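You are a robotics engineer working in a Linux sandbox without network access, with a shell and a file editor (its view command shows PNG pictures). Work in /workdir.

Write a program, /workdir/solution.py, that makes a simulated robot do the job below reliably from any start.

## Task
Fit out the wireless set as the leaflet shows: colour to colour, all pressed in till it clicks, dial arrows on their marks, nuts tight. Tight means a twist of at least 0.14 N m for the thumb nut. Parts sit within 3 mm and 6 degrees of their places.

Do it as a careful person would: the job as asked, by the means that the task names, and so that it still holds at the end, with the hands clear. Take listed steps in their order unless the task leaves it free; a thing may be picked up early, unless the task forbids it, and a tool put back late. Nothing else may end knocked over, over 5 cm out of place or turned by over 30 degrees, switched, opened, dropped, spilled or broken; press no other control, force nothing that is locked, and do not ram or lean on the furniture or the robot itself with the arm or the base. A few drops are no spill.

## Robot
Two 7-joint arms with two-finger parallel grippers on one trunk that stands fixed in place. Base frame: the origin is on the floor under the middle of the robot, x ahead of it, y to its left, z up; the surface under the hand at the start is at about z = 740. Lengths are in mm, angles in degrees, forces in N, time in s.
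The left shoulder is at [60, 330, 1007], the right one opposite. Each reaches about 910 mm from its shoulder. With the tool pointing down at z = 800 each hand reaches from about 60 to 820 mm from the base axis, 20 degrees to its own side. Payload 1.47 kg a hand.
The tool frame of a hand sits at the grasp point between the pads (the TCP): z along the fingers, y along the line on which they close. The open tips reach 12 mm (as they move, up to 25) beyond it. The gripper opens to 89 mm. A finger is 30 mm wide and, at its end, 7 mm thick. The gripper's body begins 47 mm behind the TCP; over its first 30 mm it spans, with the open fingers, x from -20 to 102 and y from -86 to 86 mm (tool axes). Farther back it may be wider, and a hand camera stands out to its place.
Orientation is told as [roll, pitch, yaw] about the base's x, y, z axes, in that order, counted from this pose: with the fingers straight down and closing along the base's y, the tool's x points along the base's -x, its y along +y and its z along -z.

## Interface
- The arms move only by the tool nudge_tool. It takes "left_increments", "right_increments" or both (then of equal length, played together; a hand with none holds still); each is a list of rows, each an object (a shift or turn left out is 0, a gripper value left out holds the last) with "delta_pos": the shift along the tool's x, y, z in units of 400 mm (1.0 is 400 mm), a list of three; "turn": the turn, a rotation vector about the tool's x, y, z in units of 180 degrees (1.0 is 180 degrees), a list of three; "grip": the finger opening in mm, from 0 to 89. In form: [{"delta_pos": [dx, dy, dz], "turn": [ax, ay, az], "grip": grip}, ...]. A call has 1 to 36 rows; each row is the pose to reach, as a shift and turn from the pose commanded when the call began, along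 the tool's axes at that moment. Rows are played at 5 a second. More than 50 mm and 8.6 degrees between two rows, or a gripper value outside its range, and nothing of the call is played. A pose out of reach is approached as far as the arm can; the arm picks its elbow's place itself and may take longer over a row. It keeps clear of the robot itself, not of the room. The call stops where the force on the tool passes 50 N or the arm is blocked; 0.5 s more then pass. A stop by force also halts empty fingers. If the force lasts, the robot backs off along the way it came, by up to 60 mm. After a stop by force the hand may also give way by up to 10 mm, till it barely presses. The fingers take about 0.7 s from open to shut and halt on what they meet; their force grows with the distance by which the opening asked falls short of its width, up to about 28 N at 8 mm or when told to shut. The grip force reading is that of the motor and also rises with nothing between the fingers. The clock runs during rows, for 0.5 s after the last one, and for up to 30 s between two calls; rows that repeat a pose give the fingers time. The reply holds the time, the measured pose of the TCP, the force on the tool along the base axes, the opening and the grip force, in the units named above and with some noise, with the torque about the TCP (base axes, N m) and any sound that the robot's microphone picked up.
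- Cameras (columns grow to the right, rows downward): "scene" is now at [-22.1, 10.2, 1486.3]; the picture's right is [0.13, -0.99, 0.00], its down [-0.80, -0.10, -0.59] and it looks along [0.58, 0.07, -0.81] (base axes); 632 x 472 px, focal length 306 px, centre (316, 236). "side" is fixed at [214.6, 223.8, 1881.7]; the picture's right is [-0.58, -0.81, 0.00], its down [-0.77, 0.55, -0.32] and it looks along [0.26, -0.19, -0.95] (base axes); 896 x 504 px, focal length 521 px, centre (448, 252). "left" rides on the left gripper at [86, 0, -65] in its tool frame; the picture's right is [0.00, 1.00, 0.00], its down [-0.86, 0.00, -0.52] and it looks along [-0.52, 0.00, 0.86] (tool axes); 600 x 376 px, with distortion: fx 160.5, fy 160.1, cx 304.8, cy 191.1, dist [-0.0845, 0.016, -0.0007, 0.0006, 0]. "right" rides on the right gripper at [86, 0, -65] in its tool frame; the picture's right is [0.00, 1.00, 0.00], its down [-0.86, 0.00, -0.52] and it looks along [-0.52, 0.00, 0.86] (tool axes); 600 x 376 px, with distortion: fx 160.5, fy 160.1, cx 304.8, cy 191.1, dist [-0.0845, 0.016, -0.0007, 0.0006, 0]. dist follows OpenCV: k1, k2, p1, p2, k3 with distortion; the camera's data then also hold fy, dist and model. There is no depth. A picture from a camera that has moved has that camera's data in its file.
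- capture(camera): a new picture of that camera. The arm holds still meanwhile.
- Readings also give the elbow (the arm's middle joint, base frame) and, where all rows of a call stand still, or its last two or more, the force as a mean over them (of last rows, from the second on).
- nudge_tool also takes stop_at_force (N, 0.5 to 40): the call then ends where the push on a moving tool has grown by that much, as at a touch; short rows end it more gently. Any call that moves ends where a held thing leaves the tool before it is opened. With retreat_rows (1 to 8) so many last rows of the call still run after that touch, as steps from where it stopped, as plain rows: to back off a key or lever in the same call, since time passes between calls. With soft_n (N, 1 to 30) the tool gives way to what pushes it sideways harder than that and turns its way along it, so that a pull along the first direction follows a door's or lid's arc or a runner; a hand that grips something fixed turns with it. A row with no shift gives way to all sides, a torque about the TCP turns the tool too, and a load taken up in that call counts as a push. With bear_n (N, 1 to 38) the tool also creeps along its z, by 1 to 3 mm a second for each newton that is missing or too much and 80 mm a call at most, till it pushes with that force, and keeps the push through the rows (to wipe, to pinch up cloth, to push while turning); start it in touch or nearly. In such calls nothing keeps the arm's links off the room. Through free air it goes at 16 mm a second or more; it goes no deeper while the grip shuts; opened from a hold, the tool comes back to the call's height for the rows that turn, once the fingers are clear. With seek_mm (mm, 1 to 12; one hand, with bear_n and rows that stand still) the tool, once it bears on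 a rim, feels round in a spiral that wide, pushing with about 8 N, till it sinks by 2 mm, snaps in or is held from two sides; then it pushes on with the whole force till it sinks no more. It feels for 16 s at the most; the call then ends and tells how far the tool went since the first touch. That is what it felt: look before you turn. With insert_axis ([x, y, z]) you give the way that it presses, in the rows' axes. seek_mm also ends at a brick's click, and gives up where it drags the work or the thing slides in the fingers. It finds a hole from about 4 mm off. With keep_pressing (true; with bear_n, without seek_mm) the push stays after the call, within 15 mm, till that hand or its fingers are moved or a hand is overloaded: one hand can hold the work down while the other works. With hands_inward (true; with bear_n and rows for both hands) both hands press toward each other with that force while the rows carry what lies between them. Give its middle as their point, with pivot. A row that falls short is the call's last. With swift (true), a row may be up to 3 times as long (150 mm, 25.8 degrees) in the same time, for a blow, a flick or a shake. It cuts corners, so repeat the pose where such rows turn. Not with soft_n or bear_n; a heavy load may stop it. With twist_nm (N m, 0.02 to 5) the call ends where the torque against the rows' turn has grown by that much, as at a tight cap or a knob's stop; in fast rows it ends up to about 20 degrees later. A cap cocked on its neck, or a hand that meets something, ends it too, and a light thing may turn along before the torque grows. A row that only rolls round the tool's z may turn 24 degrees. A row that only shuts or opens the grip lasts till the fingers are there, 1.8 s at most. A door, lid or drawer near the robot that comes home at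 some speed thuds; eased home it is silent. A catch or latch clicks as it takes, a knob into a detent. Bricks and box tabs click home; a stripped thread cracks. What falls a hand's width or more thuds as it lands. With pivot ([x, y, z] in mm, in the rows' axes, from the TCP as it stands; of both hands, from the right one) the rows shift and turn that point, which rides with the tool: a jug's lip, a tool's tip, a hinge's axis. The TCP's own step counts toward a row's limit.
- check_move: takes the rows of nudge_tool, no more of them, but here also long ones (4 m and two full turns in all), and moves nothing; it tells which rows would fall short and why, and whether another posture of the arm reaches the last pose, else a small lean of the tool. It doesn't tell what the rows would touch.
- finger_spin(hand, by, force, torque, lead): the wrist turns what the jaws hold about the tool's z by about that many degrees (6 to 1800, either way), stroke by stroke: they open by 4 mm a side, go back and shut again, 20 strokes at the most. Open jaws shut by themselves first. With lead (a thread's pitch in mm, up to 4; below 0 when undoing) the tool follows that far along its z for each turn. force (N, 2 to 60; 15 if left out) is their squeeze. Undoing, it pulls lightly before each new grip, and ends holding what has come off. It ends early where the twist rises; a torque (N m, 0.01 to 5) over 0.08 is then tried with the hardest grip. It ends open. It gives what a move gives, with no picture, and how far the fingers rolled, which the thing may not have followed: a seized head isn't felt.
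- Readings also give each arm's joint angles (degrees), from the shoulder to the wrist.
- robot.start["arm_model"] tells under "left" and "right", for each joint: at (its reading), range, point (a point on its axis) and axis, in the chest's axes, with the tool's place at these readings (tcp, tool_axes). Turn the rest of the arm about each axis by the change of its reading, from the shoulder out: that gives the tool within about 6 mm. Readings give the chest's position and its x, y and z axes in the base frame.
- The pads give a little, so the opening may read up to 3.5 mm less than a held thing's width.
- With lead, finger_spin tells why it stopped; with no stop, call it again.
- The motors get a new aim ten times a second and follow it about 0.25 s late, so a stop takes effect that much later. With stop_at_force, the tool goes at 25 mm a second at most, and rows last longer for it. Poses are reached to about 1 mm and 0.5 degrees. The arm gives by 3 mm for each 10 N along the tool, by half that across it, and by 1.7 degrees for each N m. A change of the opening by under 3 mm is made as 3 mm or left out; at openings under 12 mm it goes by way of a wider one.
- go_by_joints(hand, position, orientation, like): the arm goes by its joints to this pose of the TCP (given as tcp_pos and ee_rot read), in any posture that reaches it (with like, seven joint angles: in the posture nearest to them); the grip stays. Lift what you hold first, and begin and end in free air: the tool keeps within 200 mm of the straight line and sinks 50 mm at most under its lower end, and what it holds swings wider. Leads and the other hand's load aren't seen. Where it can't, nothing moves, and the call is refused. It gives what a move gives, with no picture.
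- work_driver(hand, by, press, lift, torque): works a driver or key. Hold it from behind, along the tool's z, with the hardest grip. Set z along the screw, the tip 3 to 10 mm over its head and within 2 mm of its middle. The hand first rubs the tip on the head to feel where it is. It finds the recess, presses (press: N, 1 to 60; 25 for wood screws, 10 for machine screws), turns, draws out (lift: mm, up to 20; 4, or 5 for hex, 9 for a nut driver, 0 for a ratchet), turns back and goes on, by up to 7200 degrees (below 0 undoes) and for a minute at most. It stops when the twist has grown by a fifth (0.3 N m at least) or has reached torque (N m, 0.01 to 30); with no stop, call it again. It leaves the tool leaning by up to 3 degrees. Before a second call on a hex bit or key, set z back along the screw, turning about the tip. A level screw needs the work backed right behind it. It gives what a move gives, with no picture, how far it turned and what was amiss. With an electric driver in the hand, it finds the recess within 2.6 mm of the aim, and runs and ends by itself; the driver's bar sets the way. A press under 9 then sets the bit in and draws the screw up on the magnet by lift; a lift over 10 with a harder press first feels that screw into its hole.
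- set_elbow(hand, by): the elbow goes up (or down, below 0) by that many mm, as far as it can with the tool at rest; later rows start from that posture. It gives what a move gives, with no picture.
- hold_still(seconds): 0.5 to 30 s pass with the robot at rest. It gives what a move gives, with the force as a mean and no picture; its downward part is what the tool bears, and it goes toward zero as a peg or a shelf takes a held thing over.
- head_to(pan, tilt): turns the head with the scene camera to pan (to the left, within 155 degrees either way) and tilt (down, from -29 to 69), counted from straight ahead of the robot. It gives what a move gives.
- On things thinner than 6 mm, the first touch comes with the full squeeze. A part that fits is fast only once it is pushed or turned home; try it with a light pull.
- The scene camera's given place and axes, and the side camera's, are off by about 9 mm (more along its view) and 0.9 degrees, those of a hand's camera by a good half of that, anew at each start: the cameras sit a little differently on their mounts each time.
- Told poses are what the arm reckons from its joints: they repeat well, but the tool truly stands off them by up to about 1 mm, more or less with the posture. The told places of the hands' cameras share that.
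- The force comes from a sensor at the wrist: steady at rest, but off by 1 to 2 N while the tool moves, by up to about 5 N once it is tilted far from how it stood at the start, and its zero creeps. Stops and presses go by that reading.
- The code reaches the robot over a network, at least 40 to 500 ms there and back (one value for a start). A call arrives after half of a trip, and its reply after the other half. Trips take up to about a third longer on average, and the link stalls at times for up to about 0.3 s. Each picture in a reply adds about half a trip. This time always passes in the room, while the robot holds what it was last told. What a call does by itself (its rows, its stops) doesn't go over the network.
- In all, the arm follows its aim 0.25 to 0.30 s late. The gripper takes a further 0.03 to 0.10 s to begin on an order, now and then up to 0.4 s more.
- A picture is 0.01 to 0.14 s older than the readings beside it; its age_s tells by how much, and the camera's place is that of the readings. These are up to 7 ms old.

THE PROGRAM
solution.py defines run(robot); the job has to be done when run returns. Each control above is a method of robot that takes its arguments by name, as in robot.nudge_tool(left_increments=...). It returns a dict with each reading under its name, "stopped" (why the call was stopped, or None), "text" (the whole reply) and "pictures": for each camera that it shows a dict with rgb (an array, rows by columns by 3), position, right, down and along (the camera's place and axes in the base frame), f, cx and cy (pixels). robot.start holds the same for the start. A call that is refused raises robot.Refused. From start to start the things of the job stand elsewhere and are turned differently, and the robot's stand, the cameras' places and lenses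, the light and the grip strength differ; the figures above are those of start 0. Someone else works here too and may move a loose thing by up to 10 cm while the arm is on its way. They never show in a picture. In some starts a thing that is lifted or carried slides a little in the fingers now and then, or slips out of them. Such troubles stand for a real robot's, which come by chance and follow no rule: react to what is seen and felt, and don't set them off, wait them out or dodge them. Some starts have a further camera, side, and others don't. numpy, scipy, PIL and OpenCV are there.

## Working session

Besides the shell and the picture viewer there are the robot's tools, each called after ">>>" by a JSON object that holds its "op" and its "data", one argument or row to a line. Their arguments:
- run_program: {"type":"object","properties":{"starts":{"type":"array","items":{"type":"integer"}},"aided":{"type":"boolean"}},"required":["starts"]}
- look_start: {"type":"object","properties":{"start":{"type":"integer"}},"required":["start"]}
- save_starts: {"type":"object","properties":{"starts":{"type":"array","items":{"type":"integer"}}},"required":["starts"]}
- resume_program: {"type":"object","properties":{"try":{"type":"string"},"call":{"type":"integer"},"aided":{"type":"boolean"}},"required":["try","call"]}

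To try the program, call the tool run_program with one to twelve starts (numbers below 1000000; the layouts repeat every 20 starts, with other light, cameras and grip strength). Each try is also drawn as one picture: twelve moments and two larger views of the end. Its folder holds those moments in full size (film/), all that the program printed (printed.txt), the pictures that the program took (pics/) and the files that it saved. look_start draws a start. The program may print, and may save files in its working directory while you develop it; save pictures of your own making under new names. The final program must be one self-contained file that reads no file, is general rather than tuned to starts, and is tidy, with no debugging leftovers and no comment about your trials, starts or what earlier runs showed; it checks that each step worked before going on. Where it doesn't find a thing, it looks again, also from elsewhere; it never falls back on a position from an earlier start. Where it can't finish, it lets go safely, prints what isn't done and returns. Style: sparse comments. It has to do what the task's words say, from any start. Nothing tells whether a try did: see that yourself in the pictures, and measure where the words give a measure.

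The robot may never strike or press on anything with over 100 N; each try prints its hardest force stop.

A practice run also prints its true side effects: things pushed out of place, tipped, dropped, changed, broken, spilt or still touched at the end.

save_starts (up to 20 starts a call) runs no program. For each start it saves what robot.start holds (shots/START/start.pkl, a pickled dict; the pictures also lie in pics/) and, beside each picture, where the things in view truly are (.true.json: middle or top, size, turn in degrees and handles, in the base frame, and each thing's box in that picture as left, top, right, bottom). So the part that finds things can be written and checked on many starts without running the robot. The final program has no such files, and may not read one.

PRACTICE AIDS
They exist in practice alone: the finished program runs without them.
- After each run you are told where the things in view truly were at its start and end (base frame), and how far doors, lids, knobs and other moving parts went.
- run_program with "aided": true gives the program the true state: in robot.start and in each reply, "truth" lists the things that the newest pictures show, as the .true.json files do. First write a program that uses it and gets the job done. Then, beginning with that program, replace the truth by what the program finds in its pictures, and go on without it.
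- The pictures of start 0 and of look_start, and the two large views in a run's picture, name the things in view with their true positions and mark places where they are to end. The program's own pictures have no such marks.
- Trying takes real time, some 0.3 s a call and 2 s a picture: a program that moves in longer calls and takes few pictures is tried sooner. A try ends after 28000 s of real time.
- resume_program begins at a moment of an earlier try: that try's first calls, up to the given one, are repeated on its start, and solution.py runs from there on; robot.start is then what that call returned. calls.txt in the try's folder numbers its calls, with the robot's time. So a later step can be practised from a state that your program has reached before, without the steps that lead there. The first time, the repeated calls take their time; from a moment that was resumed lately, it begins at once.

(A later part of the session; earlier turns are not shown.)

View /workdir/v/a.png

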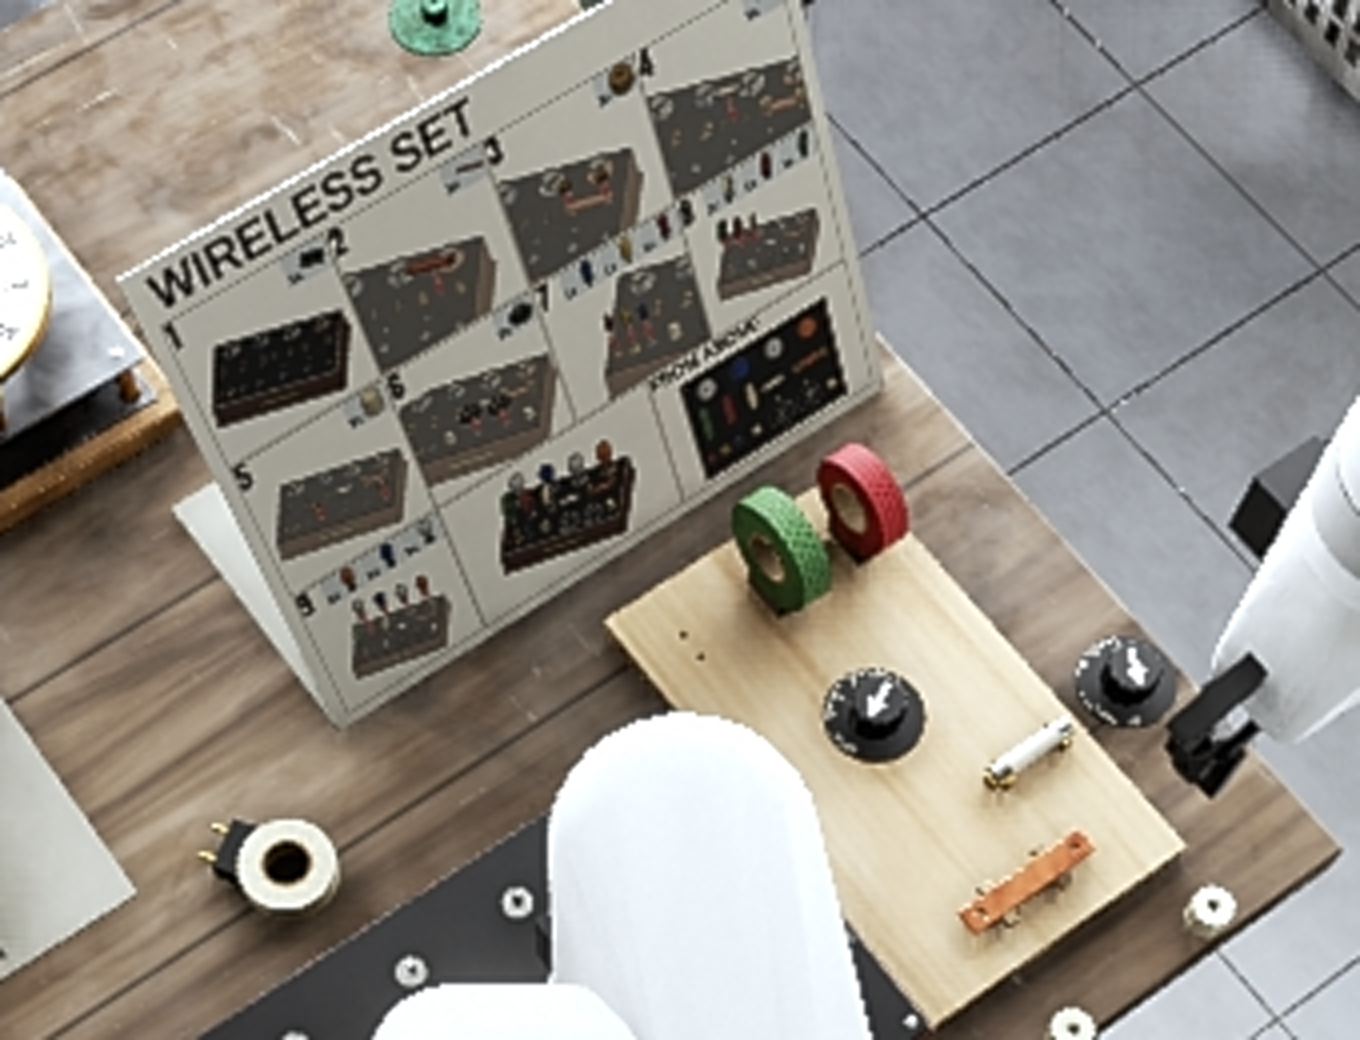

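View /workdir/v/b.png

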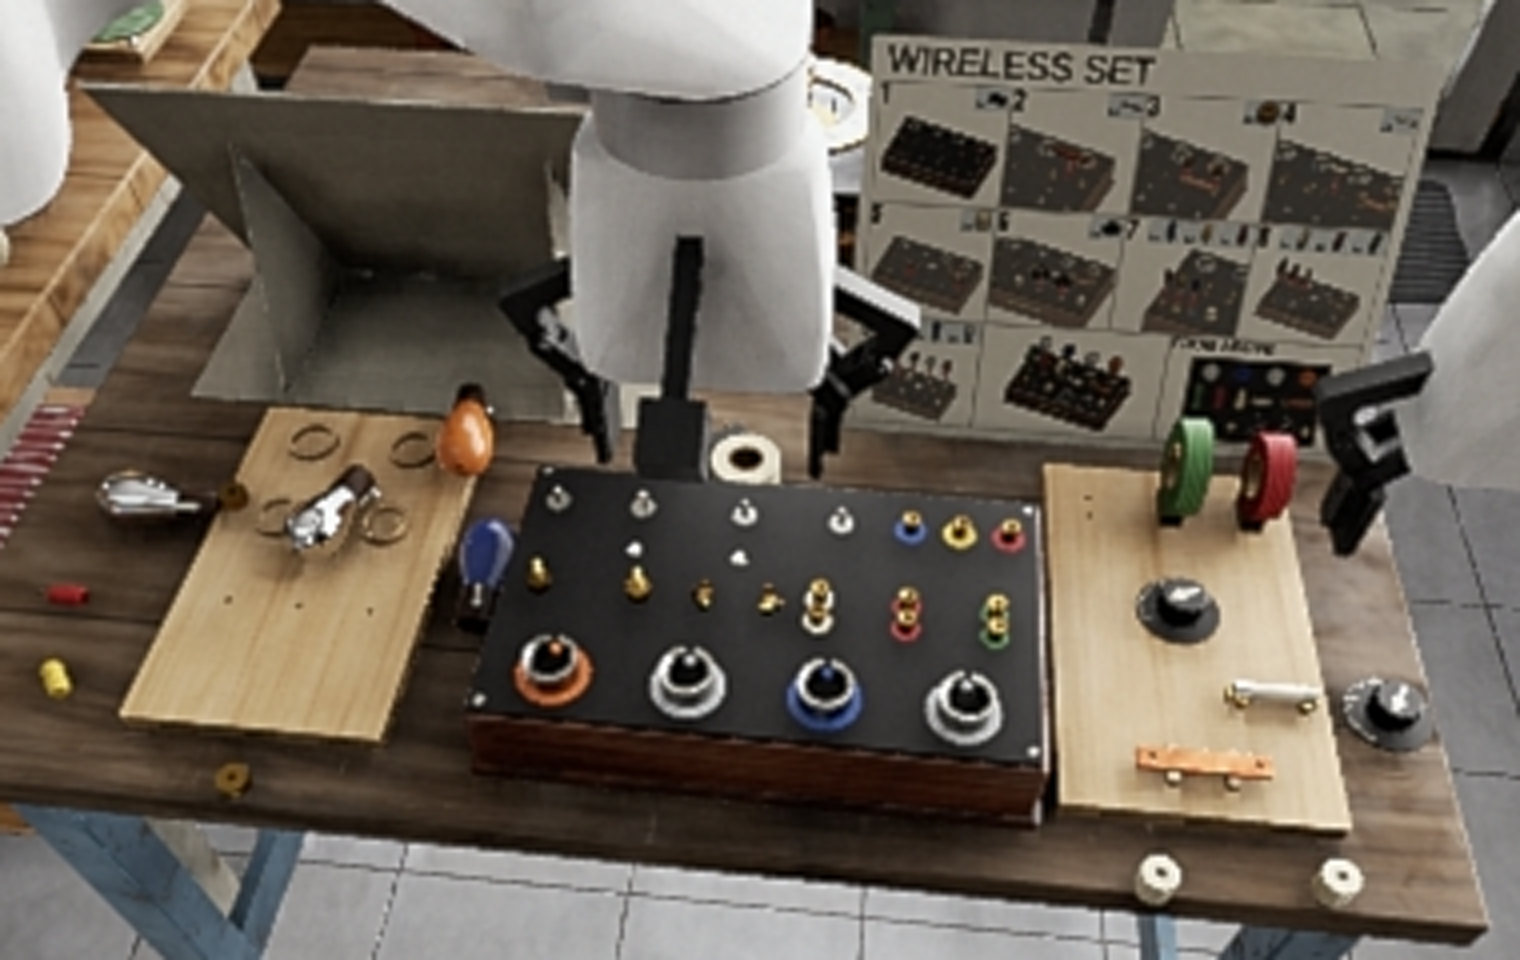

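```bash
cd /workdir; python3 -c "
import pickle, json, cv2, numpy as np, glob, collections
A=collections.defaultdict(list)
for s in range(20):
    d=pickle.load(open(f'shots/{s}/start.pkl','rb'))
    T={}
    for f in glob.glob(f'shots/{s}/pics/*.true.json'):
        for t in json.load(open(f))['things']:
            T[(t['name'],tuple(t['centre']))]=t
    for k in sorted(T):
        t=T[k]; A[t['name']].append('%d:(%d,%d,%d|y%d t%d)'%(s,*t['centre'],t['yaw'],t['tilt']))
for n,v in A.items(): print(n,' '.join(v)); print()
"
```

```text
blue plug 0:(552,255,747|y-94 t89) 1:(352,277,747|y-100 t89) 2:(505,642,747|y163 t89) 3:(434,314,747|y-124 t89) 4:(392,298,747|y80 t89) 5:(458,295,747|y125 t89) 6:(313,374,747|y-168 t89) 7:(620,679,747|y-159 t89) 8:(454,480,747|y147 t89) 9:(520,524,747|y-72 t89) 10:(379,443,747|y163 t89) 11:(479,643,747|y-75 t89) 12:(373,635,747|y88 t89) 13:(450,286,747|y105 t89) 14:(411,600,747|y91 t89) 15:(581,643,747|y-102 t89) 16:(702,569,747|y35 t89) 17:(480,264,747|y139 t89) 18:(575,643,747|y123 t89) 19:(423,522,747|y-153 t89)

copper link 0:(440,-250,766|y-90 t0) 1:(390,-200,766|y-90 t0) 2:(440,-150,766|y-90 t0) 3:(490,-150,766|y-90 t0) 4:(443,-199,766|y-88 t0) 5:(499,-204,766|y-86 t0) 6:(388,-271,766|y-91 t0) 7:(326,-90,766|y-92 t0) 8:(402,-291,766|y-89 t0) 9:(438,-295,766|y-91 t0) 10:(439,-283,766|y-99 t0) 11:(481,-159,766|y-101 t0) 12:(299,-135,766|y-90 t0) 13:(465,-229,766|y-93 t0) 14:(500,-135,766|y-90 t0) 15:(445,-135,766|y-92 t0) 16:(459,-268,766|y-88 t0) 17:(501,-231,766|y-94 t0) 18:(400,-211,766|y-89 t0) 19:(466,-187,766|y-92 t0)

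cream coil 0:(714,98,749|y29 t90) 1:(375,-352,749|y85 t90) 2:(695,162,749|y-53 t90) 3:(577,-300,749|y-91 t90) 4:(697,-361,749|y-9 t90) 5:(431,-221,749|y90 t90) 6:(668,-121,749|y-59 t90) 7:(568,-35,784|y-92 t0) 8:(641,-225,784|y-89 t0) 9:(694,-421,749|y-16 t90) 10:(647,-194,772|y-107 t39) 11:(471,101,749|y62 t90) 12:(506,-308,749|y155 t90) 13:(707,-178,784|y-93 t0) 14:(657,-305,749|y-117 t90) 15:(533,-304,749|y102 t90) 16:(697,-198,784|y-88 t0) 17:(628,-377,749|y8 t90) 18:(639,-144,784|y-89 t0) 19:(622,-74,776|y89 t30)

green coil 0:(680,-250,792|y-90 t0) 1:(630,-200,792|y-90 t0) 2:(680,-150,792|y-90 t0) 3:(730,-150,792|y-90 t0) 4:(683,-191,792|y-88 t0) 5:(739,-186,792|y-86 t0) 6:(628,-274,792|y-91 t0) 7:(566,-97,792|y-92 t0) 8:(642,-287,792|y-89 t0) 9:(678,-298,792|y-91 t0) 10:(676,-323,792|y-99 t0) 11:(717,-205,792|y-101 t0) 12:(539,-135,792|y-90 t0) 13:(705,-240,792|y-93 t0) 14:(740,-135,792|y-90 t0) 15:(685,-144,792|y-92 t0) 16:(699,-260,792|y-88 t0) 17:(740,-247,792|y-94 t0) 18:(640,-206,792|y-89 t0) 19:(706,-194,792|y-92 t0)

red coil 0:(680,-312,788|y-90 t0) 1:(630,-262,788|y-90 t0) 2:(680,-212,788|y-90 t0) 3:(730,-212,788|y-90 t0) 4:(685,-253,788|y-88 t0) 5:(743,-248,788|y-86 t0) 6:(627,-336,788|y-91 t0) 7:(564,-159,788|y-92 t0) 8:(643,-349,788|y-89 t0) 9:(678,-360,788|y-91 t0) 10:(666,-384,788|y-99 t0) 11:(706,-265,788|y-101 t0) 12:(539,-197,788|y-90 t0) 13:(702,-302,788|y-93 t0) 14:(740,-197,788|y-90 t0) 15:(683,-206,788|y-92 t0) 16:(701,-322,788|y-88 t0) 17:(736,-309,788|y-94 t0) 18:(641,-268,788|y-89 t0) 19:(705,-256,788|y-92 t0)

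red plug 0:(512,601,747|y6 t89) 1:(312,334,747|y-178 t89) 2:(695,312,747|y15 t89) 3:(436,517,747|y162 t89) 4:(434,308,747|y173 t89) 5:(465,158,747|y-96 t89) 6:(487,554,747|y61 t89) 7:(326,193,747|y-59 t89) 8:(413,244,747|y8 t89) 9:(363,286,747|y-134 t89) 10:(592,243,747|y-24 t89) 11:(589,395,747|y18 t89) 12:(545,405,747|y68 t89) 13:(436,90,747|y-56 t89) 14:(594,648,747|y-32 t89) 15:(433,189,747|y-55 t89) 16:(520,582,747|y3 t89) 17:(483,529,747|y136 t89) 18:(636,592,747|y159 t89) 19:(505,566,747|y92 t89)

resistor cartridge 0:(504,-305,766|y-90 t4) 1:(454,-255,766|y-90 t4) 2:(503,-205,766|y-90 t4) 3:(553,-205,766|y-90 t4) 4:(508,-252,766|y-88 t4) 5:(567,-254,766|y-86 t4) 6:(451,-327,766|y-91 t4) 7:(388,-147,766|y-92 t4) 8:(466,-345,766|y-89 t4) 9:(501,-351,766|y-91 t4) 10:(492,-348,766|y-99 t4) 11:(533,-225,766|y-101 t4) 12:(363,-190,766|y-90 t4) 13:(526,-287,766|y-93 t4) 14:(563,-190,766|y-90 t4) 15:(507,-193,766|y-92 t4) 16:(524,-321,766|y-88 t4) 17:(560,-290,766|y-94 t4) 18:(465,-265,766|y-89 t4) 19:(528,-244,766|y-92 t4)

silver valve 0:(594,405,775|y-72 t83) 1:(489,604,759|y34 t83) 2:(611,656,759|y147 t83) 3:(496,438,775|y108 t83) 4:(656,606,759|y-95 t83) 5:(572,590,759|y124 t83) 6:(404,545,759|y-73 t83) 7:(322,672,766|y124 t102) 8:(539,497,759|y44 t83) 9:(486,420,775|y-111 t83) 10:(628,475,766|y123 t101) 11:(563,678,759|y-6 t83) 12:(548,663,759|y-1 t83) 13:(715,479,775|y-75 t83) 14:(496,508,775|y31 t83) 15:(713,658,759|y27 t83) 16:(599,579,759|y17 t83) 17:(691,594,759|y156 t83) 18:(411,650,759|y-124 t83) 19:(496,433,775|y178 t83)

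small knob 0:(356,-215,751|y-126 t180) 0:(366,-330,751|y70 t180) 1:(513,-83,752|y-114 t89) 1:(644,-90,751|y115 t0) 2:(675,73,751|y-100 t0) 2:(712,-22,751|y132 t0) 3:(424,-12,751|y-48 t0) 3:(516,-281,751|y157 t180) 4:(457,-51,751|y-168 t180) 4:(675,-120,767|y149 t0) 5:(621,-349,751|y1 t0) 5:(685,-108,767|y-102 t0) 6:(451,-397,752|y-11 t90) 6:(622,-384,751|y-94 t0) 7:(310,77,751|y80 t0) 7:(409,-228,751|y-24 t0) 8:(372,-139,751|y-90 t0) 8:(649,-438,751|y92 t0) 9:(379,-19,751|y-123 t0) 9:(388,-212,751|y12 t0) 10:(429,-12,751|y-106 t0) 10:(430,-110,751|y47 t0) 11:(464,20,751|y81 t0) 11:(680,-63,752|y174 t90) 12:(291,92,751|y-69 t0) 12:(396,-277,751|y27 t0) 13:(429,-66,751|y46 t0) 13:(610,-323,767|y22 t0) 14:(489,-289,751|y149 t180) 14:(616,-195,767|y146 t0) 15:(546,-272,751|y78 t180) 15:(691,-75,767|y44 t0) 16:(422,-113,751|y68 t0) 16:(428,115,751|y-8 t0) 17:(450,-253,752|y103 t90) 17:(713,-407,751|y-38 t0) 18:(323,-144,751|y-79 t0) 18:(363,130,751|y119 t0) 19:(480,79,751|y127 t0) 19:(765,-95,751|y-4 t0)

thumb nut 0:(365,408,747|y150 t0) 0:(611,492,763|y-133 t0) 1:(481,353,750|y107 t46) 1:(570,607,747|y147 t0) 2:(464,513,763|y-76 t0) 2:(562,652,747|y100 t0) 3:(462,227,747|y51 t0) 3:(676,417,763|y-9 t0) 4:(486,602,747|y7 t0) 4:(543,612,747|y-96 t0) 5:(411,403,747|y59 t0) 5:(415,491,747|y107 t180) 6:(313,162,747|y85 t0) 6:(365,458,763|y-121 t0) 7:(267,347,747|y120 t0) 7:(332,268,747|y100 t0) 8:(414,175,747|y80 t0) 8:(633,409,763|y69 t0) 9:(367,372,747|y-120 t180) 9:(424,277,763|y37 t0) 10:(412,449,763|y-143 t0) 10:(567,446,763|y-56 t0) 11:(440,442,747|y47 t0) 11:(528,509,763|y165 t0) 12:(263,297,747|y124 t0) 12:(397,533,763|y151 t0) 13:(491,569,763|y-14 t0) 13:(519,428,763|y103 t0) 14:(444,584,750|y-146 t46) 14:(518,652,747|y-82 t0) 15:(504,586,763|y43 t0) 15:(543,636,747|y98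 t0) 16:(445,286,747|y102 t0) 16:(457,543,747|y-137 t180) 17:(412,358,747|y-85 t180) 17:(468,82,747|y-118 t0) 18:(327,432,747|y-47 t0) 18:(606,337,747|y-157 t180) 19:(413,228,747|y53 t0) 19:(435,94,747|y-73 t0)

tuning dial 0:(511,-394,751|y64 t0) 0:(578,-248,767|y24 t0) 1:(359,-78,760|y88 t17) 1:(602,-326,759|y112 t16) 2:(568,-252,765|y179 t29) 2:(654,-295,751|y-18 t0) 3:(626,-164,767|y-62 t0) 3:(681,-275,759|y-104 t16) 4:(568,-123,767|y-160 t0) 4:(589,-242,767|y-38 t0) 5:(474,-12,751|y169 t0) 5:(629,-232,767|y-75 t0) 6:(534,-225,767|y-126 t0) 6:(540,-409,751|y-114 t0) 7:(291,-200,762|y-133 t21) 7:(412,-31,767|y17 t0) 8:(478,-233,767|y-56 t0) 8:(580,-443,751|y-27 t0) 9:(563,-235,767|y-90 t0) 9:(684,-222,767|y135 t0) 10:(415,-389,763|y-116 t24) 10:(599,-291,767|y171 t0) 11:(472,-66,767|y-14 t0) 11:(620,-206,767|y12 t0) 12:(301,-249,761|y150 t20) 12:(443,-122,767|y-109 t0) 13:(466,-323,767|y9 t0) 13:(557,-208,767|y10 t0) 14:(451,0,751|y45 t0) 14:(633,-86,767|y144 t0) 15:(404,76,751|y173 t0) 15:(664,-296,751|y63 t0) 16:(583,-322,767|y165 t0) 16:(700,-391,751|y123 t0) 17:(468,-37,751|y173 t0) 17:(638,-183,767|y99 t0) 18:(544,-160,767|y-124 t0) 18:(575,-342,751|y-56 t0) 19:(614,-310,760|y153 t18) 19:(738,-349,751|y-157 t0)

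wireless case 0:(508,53,792|y90 t0) 1:(545,130,792|y-90 t0) 2:(493,178,792|y84 t0) 3:(643,165,792|y-87 t0) 4:(595,130,792|y-90 t0) 5:(645,130,792|y-90 t0) 6:(487,92,792|y88 t0) 7:(495,230,792|y-90 t0) 8:(573,51,792|y-89 t0) 9:(578,36,792|y-92 t0) 10:(595,30,792|y-90 t0) 11:(645,180,792|y-90 t0) 12:(445,180,792|y-90 t0) 13:(619,120,792|y-85 t0) 14:(651,173,792|y-90 t0) 15:(595,180,792|y-90 t0) 16:(595,80,792|y-90 t0) 17:(647,85,792|y-90 t0) 18:(545,130,792|y-90 t0) 19:(642,145,792|y-89 t0)

yellow plug 0:(439,574,747|y122 t89) 1:(329,163,747|y-94 t89) 2:(698,640,747|y123 t89) 3:(419,468,747|y-151 t89) 4:(396,339,747|y-118 t89) 5:(465,353,747|y-131 t89) 6:(668,76,747|y-77 t89) 7:(607,434,747|y81 t89) 8:(392,92,747|y-121 t89) 9:(579,510,747|y48 t89) 10:(407,141,747|y-160 t89) 11:(464,190,747|y117 t89) 12:(244,551,747|y145 t89) 13:(749,349,747|y-99 t89) 14:(430,511,747|y153 t89) 15:(372,524,747|y-139 t89) 16:(351,242,747|y125 t89) 17:(402,183,747|y-129 t89) 18:(331,300,747|y-101 t89) 19:(410,432,747|y142 t89)
```

```bash
cd /workdir; python3 -c "
import cv2, numpy as np
for k in range(0,20,10):
    ims=[cv2.imread(f'shots/{s}/pics/000_scene.png') for s in range(k,k+10)]
    ims=[cv2.resize(i[60:340,80:560],None,fx=1.0,fy=1.0) for i in ims]
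    ims+= [ims[0]*0]*2
    cv2.imwrite(f'v/m{k}.png',np.vstack([np.hstack(ims[r*3:r*3+3]) for r in range(4)]))
"
```

```text
(no output)
```

View /workdir/v/m0.png

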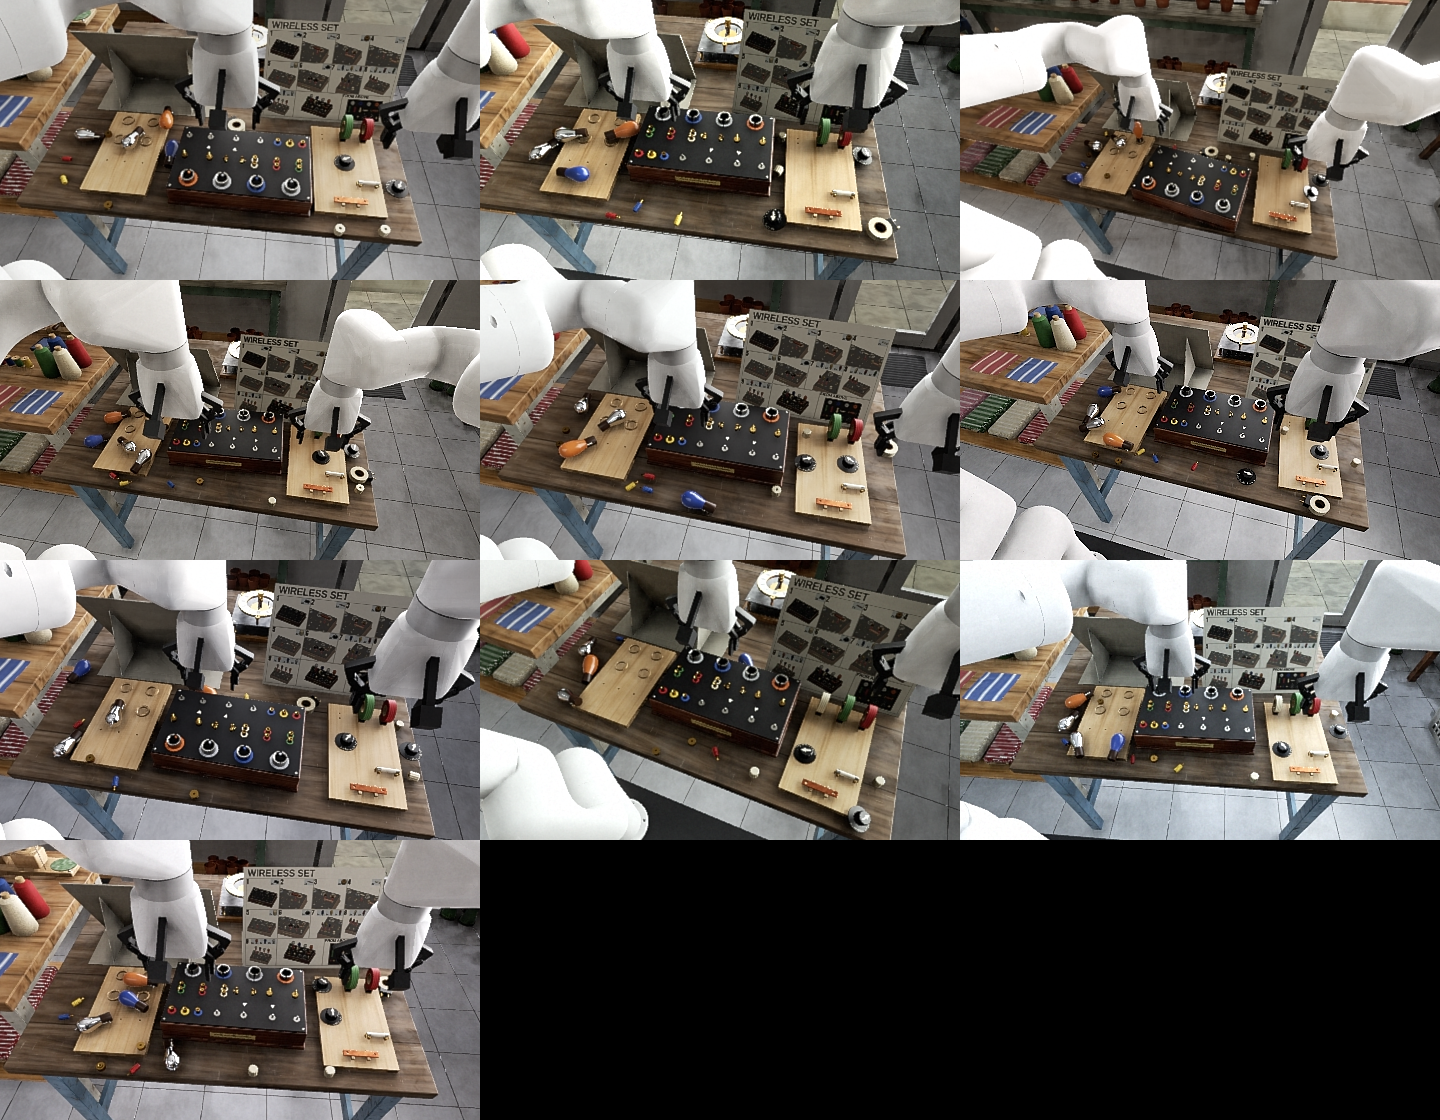

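View /workdir/v/m10.png

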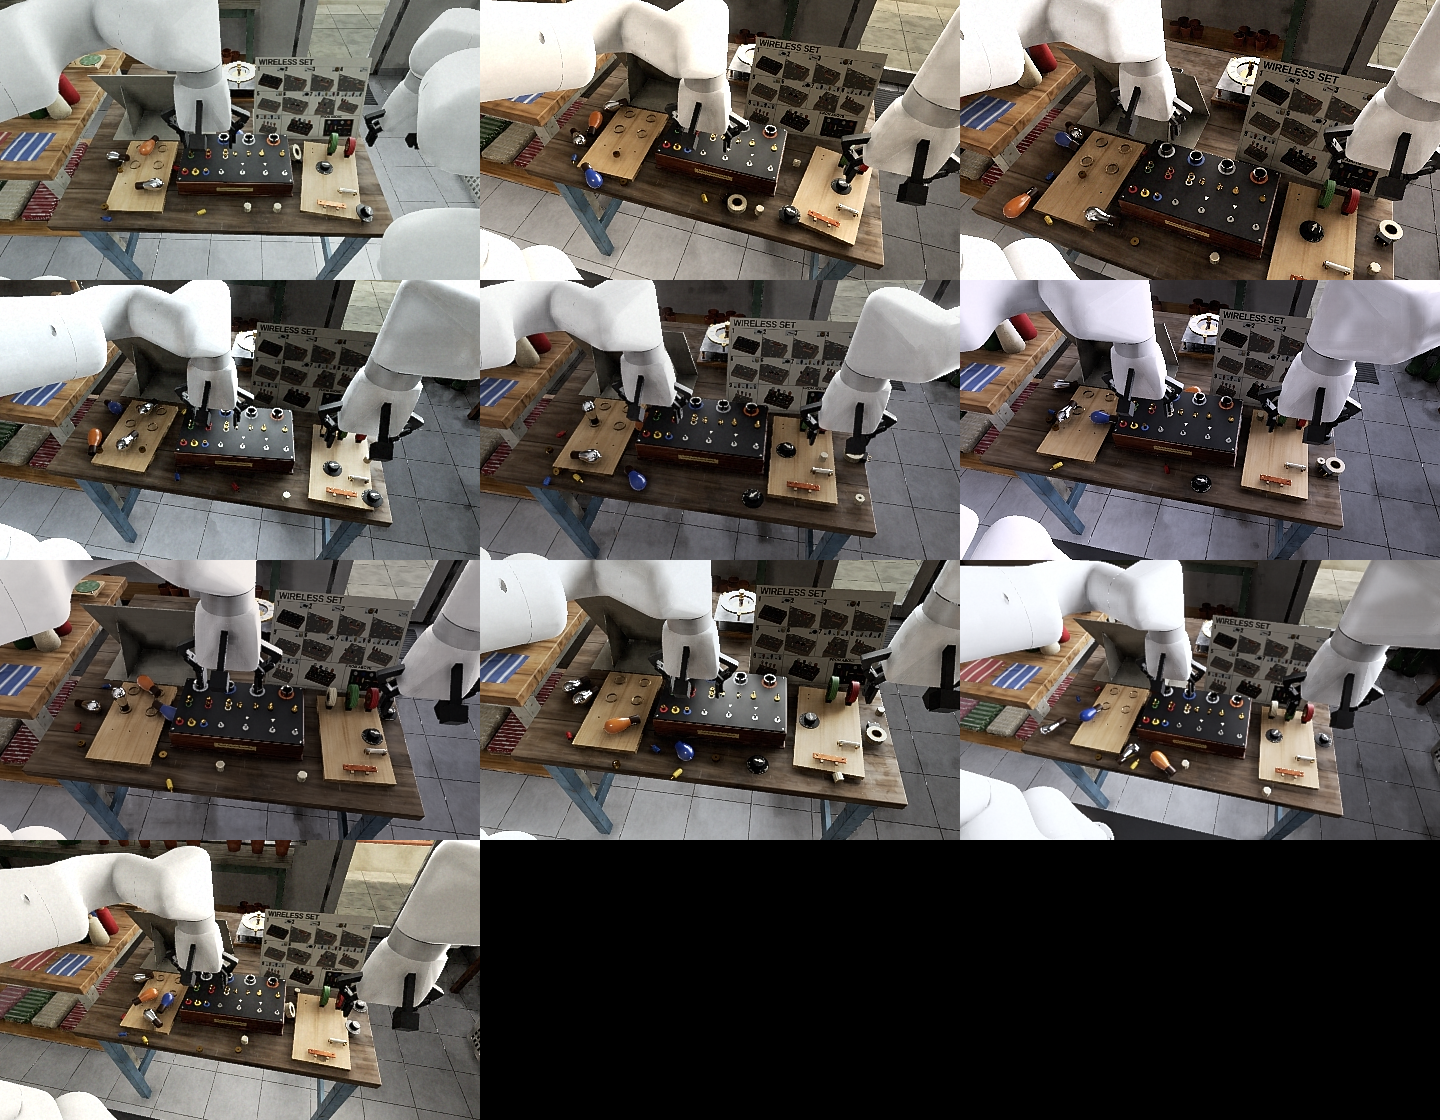

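```bash
cd /workdir; cat > lib0.py <<'EOF'
import numpy as np, cv2, pickle, time
from scipy.spatial.transform import Rotation as Rot
R0=np.diag([-1.,1,-1])
def rot_of(rpy): return Rot.from_euler('xyz',rpy,degrees=True).as_matrix()@R0
def rpy_of(R): return Rot.from_matrix(R@R0).as_euler('xyz',degrees=True)
CAM_P=np.array([86.,0,-65]); CAM_R=np.array([[0,1,0],[-.855,0,-.5185],[-.5185,0,.855]]).T
class B:
    def __init__(s,robot):
        s.r=robot; s.last=robot.start; s.n=0
    def pose(s,h): return np.array(s.last[h+'_tcp_pos']), rot_of(s.last[h+'_ee_rot'])
    def rows(s,h,p,R,grip=None,step=45,ang=8):
        p0,Ra=s.pose(h)
        d=Ra.T@(np.array(p,float)-p0); w=Rot.from_matrix(Ra.T@R).as_rotvec(degrees=True)
        n=int(max(1,np.ceil(np.linalg.norm(d)/step),np.ceil(np.linalg.norm(w)/ang)))
        rows=[dict(delta_pos=list(map(float,d*k/n/400)),turn=list(map(float,w*k/n/180))) for k in range(1,n+1)]
        if grip is not None:
            for r in rows: r['grip']=grip
        return rows
    def move(s,h,p,R=None,grip=None,step=45,ang=8,**kw):
        if R is None: R=s.pose(h)[1]
        rows=s.rows(h,p,R,grip,step,ang)
        t=time.time()
        s.last=s.r.nudge_tool(**{h+'_increments':rows[:36]},**kw)
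        print(h,'->',np.round(p,1),np.round(rpy_of(R),1),'|',s.last[h+'_tcp_pos'],s.last[h+'_ee_rot'],s.last[h+'_contact_force'],s.last[h+'_grip_width'],s.last['stopped'],list(s.last.get('pictures',{})),round(time.time()-t,2))
        return s.last
    def shot(s,c,name=None):
        t=time.time()
        r=s.r.capture(camera=c); s.last=r
        p=dict(r['pictures'][c]); 
        p['reply']={k:v for k,v in r.items() if k!='pictures'}
        pickle.dump(p,open(f'shot_{name or s.n}.pkl','wb')); s.n+=1
        print('shot',c,name,round(time.time()-t,2))
        return p
    def look(s,h,target,dist,yaw=0,down=90,name=None):
        # camera axis through target, pitched `down` degrees under the horizon, heading yaw
        R=rot_of([0,(down-58.77),yaw]); al=R@CAM_R[:,2]
        p=np.array(target,float)-al*dist-R@CAM_P
        s.move(h,p,R); return s.shot(h,name)
EOF
python3 - <<'EOF'
import json,numpy as np
c=json.load(open('/workdir/shots/0/pics/000_side.json'))
d=json.load(open('/workdir/shots/0/pics/000_scene.json'))
def ray(c,u,v): return np.array(c['position']), np.array(c['along'])+np.array(c['right'])*(u-c['cx'])/c['f']+np.array(c['down'])*(v-c['cy'])/c['f']
for u,v in [(386,181),(521,98)]:
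    p,r=ray(c,u,v); print(p+r*(740-p[2])/r[2])
p,r=ray(c,329,70); q,s=ray(d,348,79); t=np.linalg.lstsq(np.c_[r,-s],q-p,rcond=None)[0]; print(p+r*t[0],q+s*t[1])
from lib0 import *
print(rot_of([0,30,0])@CAM_R[:,2])
EOF
```

```text
[768.58753267  11.80325107 740.        ]
[ 763.9105501  -401.66977192  740.        ]
[ 897.68329421   22.48923993 1026.38847621] [ 895.41444679   31.96530098 1022.34615393]
[ 0.02153417  0.         -0.99970172]
```

```bash
cd /workdir; cat > ex1.py <<'EOF'
def run(robot):
    b=B(robot)
    print({k:v for k,v in robot.start.items() if k in('truth',)})
    b.move('left',[380,450,1080],rot_of([0,0,0]))
    b.shot('scene','scene')
    top=np.array([896,0,1024.]); bot=np.array([766,0,740.])
    for i,(f,y) in enumerate([(.72,-90),(.72,-300),(.45,-300),(.45,-90)]):
        t=bot+(top-bot)*f; t[1]=y
        b.look('right',t,150,0,28,name=f'leaf{i}')
    for i,(f,y) in enumerate([(.2,-90),(.2,-300)]):
        t=bot+(top-bot)*f; t[1]=y
        b.look('right',t,180,0,45,name=f'leaf{i+4}')
    b.move('right',[500,-200,1000],rot_of([0,0,0]))
    b.look('right',[508,-30,815],160,0,90,name='case0')
    b.look('right',[508,53,815],240,0,90,name='case1')
    b.look('right',[470,-280,765],140,0,90,name='tray0')
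    b.look('right',[640,-280,765],190,0,80,name='tray1')
    b.look('right',[360,-270,750],140,0,80,name='tray2')
    b.move('right',[400,-300,1000],rot_of([0,0,0]))
    b.look('left',[508,140,815],160,0,90,name='case2')
    b.look('left',[508,140,815],160,0,59,name='case3')
    b.look('left',[600,380,770],160,0,80,name='v0')
    b.look('left',[500,560,750],150,0,80,name='v1')
    print(b.last['text'])
    r=robot.hold_still(seconds=0.5); print(r['text'])
EOF
cat lib0.py ex1.py > solution.py
```

```text
(no output)
```

>>> {"op": "run_program", "data": {
  "starts": [0],
  "aided": true
}}

```text
start 0: the program crashed; ended at 3 s after 2 calls; force stops 0; side effects: none; picture: runs/002_start0/film.png
truly, at the start (base frame, mm): wireless case middle [508.0, 53.0, 792.0], turned 90.0 degrees; copper link middle [440.0, -250.0, 766.0], turned -90.0 degrees; thumb nut middle [365.0, 408.0, 747.0], turned 150.0 degrees; thumb nut middle [611.0, 492.0, 763.0], turned -133.0 degrees; resistor cartridge middle [504.0, -305.0, 766.0], turned -90.0 degrees; small knob middle [356.0, -215.0, 751.0], turned -126.0 degrees; small knob middle [366.0, -330.0, 751.0], turned 70.0 degrees; tuning dial middle [578.0, -248.0, 767.0], turned 24.0 degrees; tuning dial middle [511.0, -394.0, 751.0], turned 64.0 degrees; red plug middle [512.0, 601.0, 747.0], turned 6.0 degrees; yellow plug middle [439.0, 574.0, 747.0], turned 122.0 degrees; blue plug middle [552.0, 255.0, 747.0], turned -94.0 degrees; green coil middle [680.0, -250.0, 792.0], turned -90.0 degrees; red coil middle [680.0, -312.0, 788.0], turned -90.0 degrees; cream coil middle [714.0, 98.0, 749.0], turned 29.0 degrees; silver valve middle [594.0, 405.0, 775.0], turned -72.0 degrees
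truly, at the end (base frame, mm): wireless case middle [508.0, 53.0, 792.0], turned 90.0 degrees; copper link middle [440.0, -250.0, 766.0], turned -90.0 degrees; thumb nut middle [365.0, 408.0, 747.0], turned 150.0 degrees; thumb nut middle [611.0, 492.0, 763.0], turned -133.0 degrees; resistor cartridge middle [504.0, -305.0, 766.0], turned -90.0 degrees; small knob middle [356.0, -215.0, 751.0], turned -126.0 degrees; small knob middle [366.0, -330.0, 751.0], turned 70.0 degrees; tuning dial middle [578.0, -248.0, 767.0], turned 24.0 degrees; tuning dial middle [511.0, -394.0, 751.0], turned 64.0 degrees; red plug middle [512.0, 601.0, 747.0], turned 6.0 degrees; yellow plug middle [439.0, 574.0, 747.0], turned 122.0 degrees; blue plug middle [552.0, 255.0, 747.0], turned -94.0 degrees; green coil middle [680.0, -250.0, 792.0], turned -90.0 degrees; red coil middle [680.0, -312.0, 788.0], turned -90.0 degrees; cream coil middle [714.0, 98.0, 749.0], turned 29.0 degrees; silver valve middle [594.0, 405.0, 775.0], turned -72.0 degrees
re': [356.0, -215.0, 751.0], 'size': [24.0, 24.0, 23.0], 'yaw': -126.0, 'tilt': 180, 'foot_top_z': [740.0, 763.0]}, {'name': 'small knob', 'centre': [366.0, -330.0, 751.0], 'size': [24.0, 24.0, 23.0], 'yaw': 70.0, 'tilt': 180, 'foot_top_z': [740.0, 763.0]}, {'name': 'tuning dial', 'centre': [578.0, -248.0, 767.0], 'size': [62.0, 62.0, 23.0], 'yaw': 24.0, 'tilt': 0, 'foot_top_z': [756.0, 779.0]}, {'name': 'tuning dial', 'centre': [511.0, -394.0, 751.0], 'size': [62.0, 62.0, 23.0], 'yaw': 64.0, 'tilt': 0, 'foot_top_z': [740.0, 763.0]}, {'name': 'red plug', 'centre': [512.0, 601.0, 747.0], 'size': [14.0, 14.0, 38.0], 'yaw': 6.0, 'tilt': 89, 'foot_top_z': [738.0, 755.0]}, {'name': 'yellow plug', 'centre': [439.0, 574.0, 747.0], 'size': [14.0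, 14.0, 38.0], 'yaw': 122.0, 'tilt': 89, 'foot_top_z': [738.0, 755.0]}, {'name': 'blue plug', 'centre': [552.0, 255.0, 747.0], 'size': [14.0, 14.0, 38.0], 'yaw': -94.0, 'tilt': 89, 'foot_top_z': [736.0, 757.0]}, {'name': 'green coil', 'centre': [680.0, -250.0, 792.0], 'size': [19.0, 72.0, 96.0], 'yaw': -90.0, 'tilt': 0, 'foot_top_z': [744.0, 840.0]}, {'name': 'red coil', 'centre': [680.0, -312.0, 788.0], 'size': [19.0, 64.0, 88.0], 'yaw': -90.0, 'tilt': 0, 'foot_top_z': [744.0, 832.0]}, {'name': 'cream coil', 'centre': [714.0, 98.0, 749.0], 'size': [19.0, 56.0, 81.0], 'yaw': 29.0, 'tilt': 90, 'foot_top_z': [740.0, 759.0]}, {'name': 'silver valve', 'centre': [594.0, 405.0, 775.0], 'size': [44.0, 44.0, 93.0], 'yaw': -72.0, 'tilt': 83, 'foot_top_z': [744.0, 806.0]}]}
left -> [ 380  450 1080] [0. 0. 0.] | [380.8, 449.9, 1079.4] [-0.2, 0.0, 0.0] [0.6, -0.6, 0.4] 88.8 None [] 1.45
shot scene scene 0.7
Traceback (most recent call last):
  File "solution.py", line 47, in run
    b.look('right',t,150,0,28,name=f'leaf{i}')
    ~~~~~~^^^^^^^^^^^^^^^^^^^^^^^^^^^^^^^^^^^^
  File "solution.py", line 38, in look
    s.move(h,p,R); return s.shot(h,name)
    ~~~~~~^^^^^^^
  File "solution.py", line 21, in move
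    rows=s.rows(h,p,R,grip,step,ang)
  File "solution.py", line 12, in rows
    p0,Ra=s.pose(h)
          ~~~~~~^^^
  File "solution.py", line 10, in pose
    def pose(s,h): return np.array(s.last[h+'_tcp_pos']), rot_of(s.last[h+'_ee_rot'])
                                   ~~~~~~^^^^^^^^^^^^^^
KeyError: 'right_tcp_pos'
```

```bash
cd /workdir; sed -i 's/r=s.r.capture(camera=c); s.last=r/r=s.r.capture(camera=c)/; s/p\[.reply.\]={k:v for k,v in r.items() if k!=.pictures.}/p["reply"]={k:v for k,v in r.items() if k!="pictures"}; p["last"]={k:v for k,v in s.last.items() if k!="pictures"}/' lib0.py; sed -i '/robot.start.items/d' ex1.py; cat lib0.py ex1.py > solution.py
```

```text
(no output)
```

>>> {"op": "run_program", "data": {
  "starts": [0],
  "aided": true
}}

```text
start 0: the program ran to its end; ended at 45 s after 35 calls; force stops 0; side effects: none; picture: runs/003_start0/film.png
truly, at the start (base frame, mm): wireless case middle [508.0, 53.0, 792.0], turned 90.0 degrees; copper link middle [440.0, -250.0, 766.0], turned -90.0 degrees; thumb nut middle [365.0, 408.0, 747.0], turned 150.0 degrees; thumb nut middle [611.0, 492.0, 763.0], turned -133.0 degrees; resistor cartridge middle [504.0, -305.0, 766.0], turned -90.0 degrees; small knob middle [356.0, -215.0, 751.0], turned -126.0 degrees; small knob middle [366.0, -330.0, 751.0], turned 70.0 degrees; tuning dial middle [578.0, -248.0, 767.0], turned 24.0 degrees; tuning dial middle [511.0, -394.0, 751.0], turned 64.0 degrees; red plug middle [512.0, 601.0, 747.0], turned 6.0 degrees; yellow plug middle [439.0, 574.0, 747.0], turned 122.0 degrees; blue plug middle [552.0, 255.0, 747.0], turned -94.0 degrees; green coil middle [680.0, -250.0, 792.0], turned -90.0 degrees; red coil middle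 [680.0, -312.0, 788.0], turned -90.0 degrees; cream coil middle [714.0, 98.0, 749.0], turned 29.0 degrees; silver valve middle [594.0, 405.0, 775.0], turned -72.0 degrees
truly, at the end (base frame, mm): wireless case middle [508.0, 53.0, 792.0], turned 90.0 degrees; copper link middle [440.0, -250.0, 766.0], turned -90.0 degrees; thumb nut middle [365.0, 408.0, 747.0], turned 150.0 degrees; thumb nut middle [611.0, 492.0, 763.0], turned -133.0 degrees; resistor cartridge middle [504.0, -305.0, 766.0], turned -90.0 degrees; small knob middle [356.0, -215.0, 751.0], turned -126.0 degrees; small knob middle [366.0, -330.0, 751.0], turned 70.0 degrees; tuning dial middle [578.0, -248.0, 767.0], turned 24.0 degrees; tuning dial middle [511.0, -394.0, 751.0], turned 64.0 degrees; red plug middle [512.0, 601.0, 747.0], turned 6.0 degrees; yellow plug middle [439.0, 574.0, 747.0], turned 122.0 degrees; blue plug middle [552.0, 255.0, 747.0], turned -94.0 degrees; green coil middle [680.0, -250.0, 792.0], turned -90.0 degrees; red coil middle [680.0, -312.0, 788.0], turned -90.0 degrees; cream coil middle [714.0, 98.0, 749.0], turned 29.0 degrees; silver valve middle [594.0, 405.0, 775.0], turned -72.0 degrees
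4.0, -279.9, 860.9] [-0.1, 21.2, 0.0] [0.2, -0.1, 0.3] 88.8 None [] 0.9
shot right tray1 0.47
right -> [ 392.3 -270.   796.1] [ 0.  21.2  0. ] | [392.4, -270.9, 795.1] [-0.1, 21.0, -0.1] [0.5, 0.0, 0.1] 88.8 None [] 1.18
shot right tray2 0.46
right -> [ 400 -300 1000] [0. 0. 0.] | [400.0, -299.7, 1000.9] [0.1, 0.1, 0.0] [0.3, 0.0, -0.1] 88.8 None [] 0.95
left -> [547.8 140.  874.8] [ 0.  31.2  0. ] | [546.9, 138.8, 874.4] [0.1, 31.3, -0.3] [-0.8, 0.5, 0.4] 88.8 None [] 1.98
shot left case2 0.49
left -> [511.3 140.  886.8] [0.  0.2 0. ] | [510.9, 140.7, 887.2] [-0.1, 0.2, 0.2] [0.4, 0.4, -0.3] 88.8 None [] 0.95
shot left case3 0.58
left -> [628.8 380.  835.8] [ 0.  21.2  0. ] | [630.3, 379.3, 836.5] [0.1, 21.0, 0.1] [-0.1, 0.0, 0.2] 88.8 None [] 1.53
shot left v0 0.49
left -> [530.6 560.  806. ] [ 0.  21.2  0. ] | [530.8, 559.3, 805.3] [0.0, 21.5, -0.1] [0.1, 0.0, 0.1] 88.8 None [] 1.32
shot left v1 0.57
time: 43.9
left_tcp_pos: [530.8, 559.3, 805.3]
left_ee_rot: [0.0, 21.5, -0.1]
left_contact_force: [0.1, 0.0, 0.1]
left_wrist_torque: [0.0, 0.02, -0.01]
left_grip_width: 88.8
left_grasp_force: 0.1
left_joint angles: [116.5, -54.5, -121.5, 88.0, -47.5, 87.6, -175.3]
left_elbow: [214.1, 538.1, 1155.0]
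right_tcp_pos: [399.9, -299.9, 1000.2]
right_ee_rot: [0.0, 0.2, 0.0]
right_contact_force: [0.1, 0.2, -0.1]
right_wrist_torque: [-0.04, 0.03, 0.0]
right_grip_width: 88.8
right_grasp_force: 0.2
right_joint angles: [4.0, -26.2, 0.9, 136.4, 0.5, 69.9, -175.3]
right_elbow: [-22.0, -335.0, 1293.0]
left joints allow a turn about the tool's z of: [0.0, -360.0]
chest position: [-0.1, -0.0, 1007.1]
chest axes: [[1.0, 0.0, 0.0], [0.0, 1.0, 0.0], [0.0, 0.0, 1.0]]
head pan, tilt: [7.3, 54.1]
time: 45.2
left_tcp_pos: [530.9, 559.3, 805.6]
left_ee_rot: [0.0, 21.5, -0.1]
left_contact_force: [0.1, -0.1, 0.1]
left_mean force: [0.07, -0.03, 0.14]
left_wrist_torque: [0.01, 0.02, -0.01]
left_grip_width: 88.8
left_grasp_force: 0.1
left_joint angles: [116.5, -54.4, -121.4, 88.0, -47.5, 87.6, -175.3]
left_elbow: [214.1, 538.1, 1155.0]
right_tcp_pos: [399.9, -299.8, 1000.2]
right_ee_rot: [0.0, 0.2, 0.0]
right_contact_force: [0.2, 0.3, -0.1]
right_mean force: [0.23, 0.28, -0.02]
right_wrist_torque: [-0.06, 0.04, 0.0]
right_grip_width: 88.8
right_grasp_force: 0.0
right_joint angles: [4.0, -26.2, 0.9, 136.4, 0.5, 69.9, -175.3]
right_elbow: [-22.0, -335.0, 1293.0]
chest position: [-0.1, -0.0, 1007.1]
chest axes: [[1.0, 0.0, 0.0], [0.0, 1.0, 0.0], [0.0, 0.0, 1.0]]
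head pan, tilt: [7.3, 54.1]
```

```bash
cd /workdir; ls runs/*; ls runs/003*/pics | head -50; cat runs/003*/calls.txt | cut -c1-200 | head
```

```text
runs/002_start0:
calls.txt
film
film.png
pics
printed.txt
shot_scene.pkl
solution.py

runs/003_start0:
calls.txt
film
film.png
pics
printed.txt
shot_case0.pkl
shot_case1.pkl
shot_case2.pkl
shot_case3.pkl
shot_leaf0.pkl
shot_leaf1.pkl
shot_leaf2.pkl
shot_leaf3.pkl
shot_leaf4.pkl
shot_leaf5.pkl
shot_scene.pkl
shot_tray0.pkl
shot_tray1.pkl
shot_tray2.pkl
shot_v0.pkl
shot_v1.pkl
solution.py
000_left.json
000_left.png
000_right.json
000_right.png
000_scene.json
000_scene.png
000_side.json
000_side.png
002_scene.json
002_scene.png
004_right.json
004_right.png
007_right.json
007_right.png
009_right.json
009_right.png
011_right.json
011_right.png
014_right.json
014_right.png
016_right.json
016_right.png
020_right.json
020_right.png
022_right.json
022_right.png
025_right.json
025_right.png
027_right.json
027_right.png
029_right.json
029_right.png
033_left.json
033_left.png
036_left.json
036_left.png
038_left.json
038_left.png
041_left.json
041_left.png
1 2.5 s nudge_tool
2 2.6 s capture
3 6.9 s nudge_tool
4 7.0 s capture
5 9.6 s nudge_tool
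6 9.7 s capture
7 11.6 s nudge_tool
8 11.8 s capture
9 13.7 s nudge_tool
10 13.8 s capture
```

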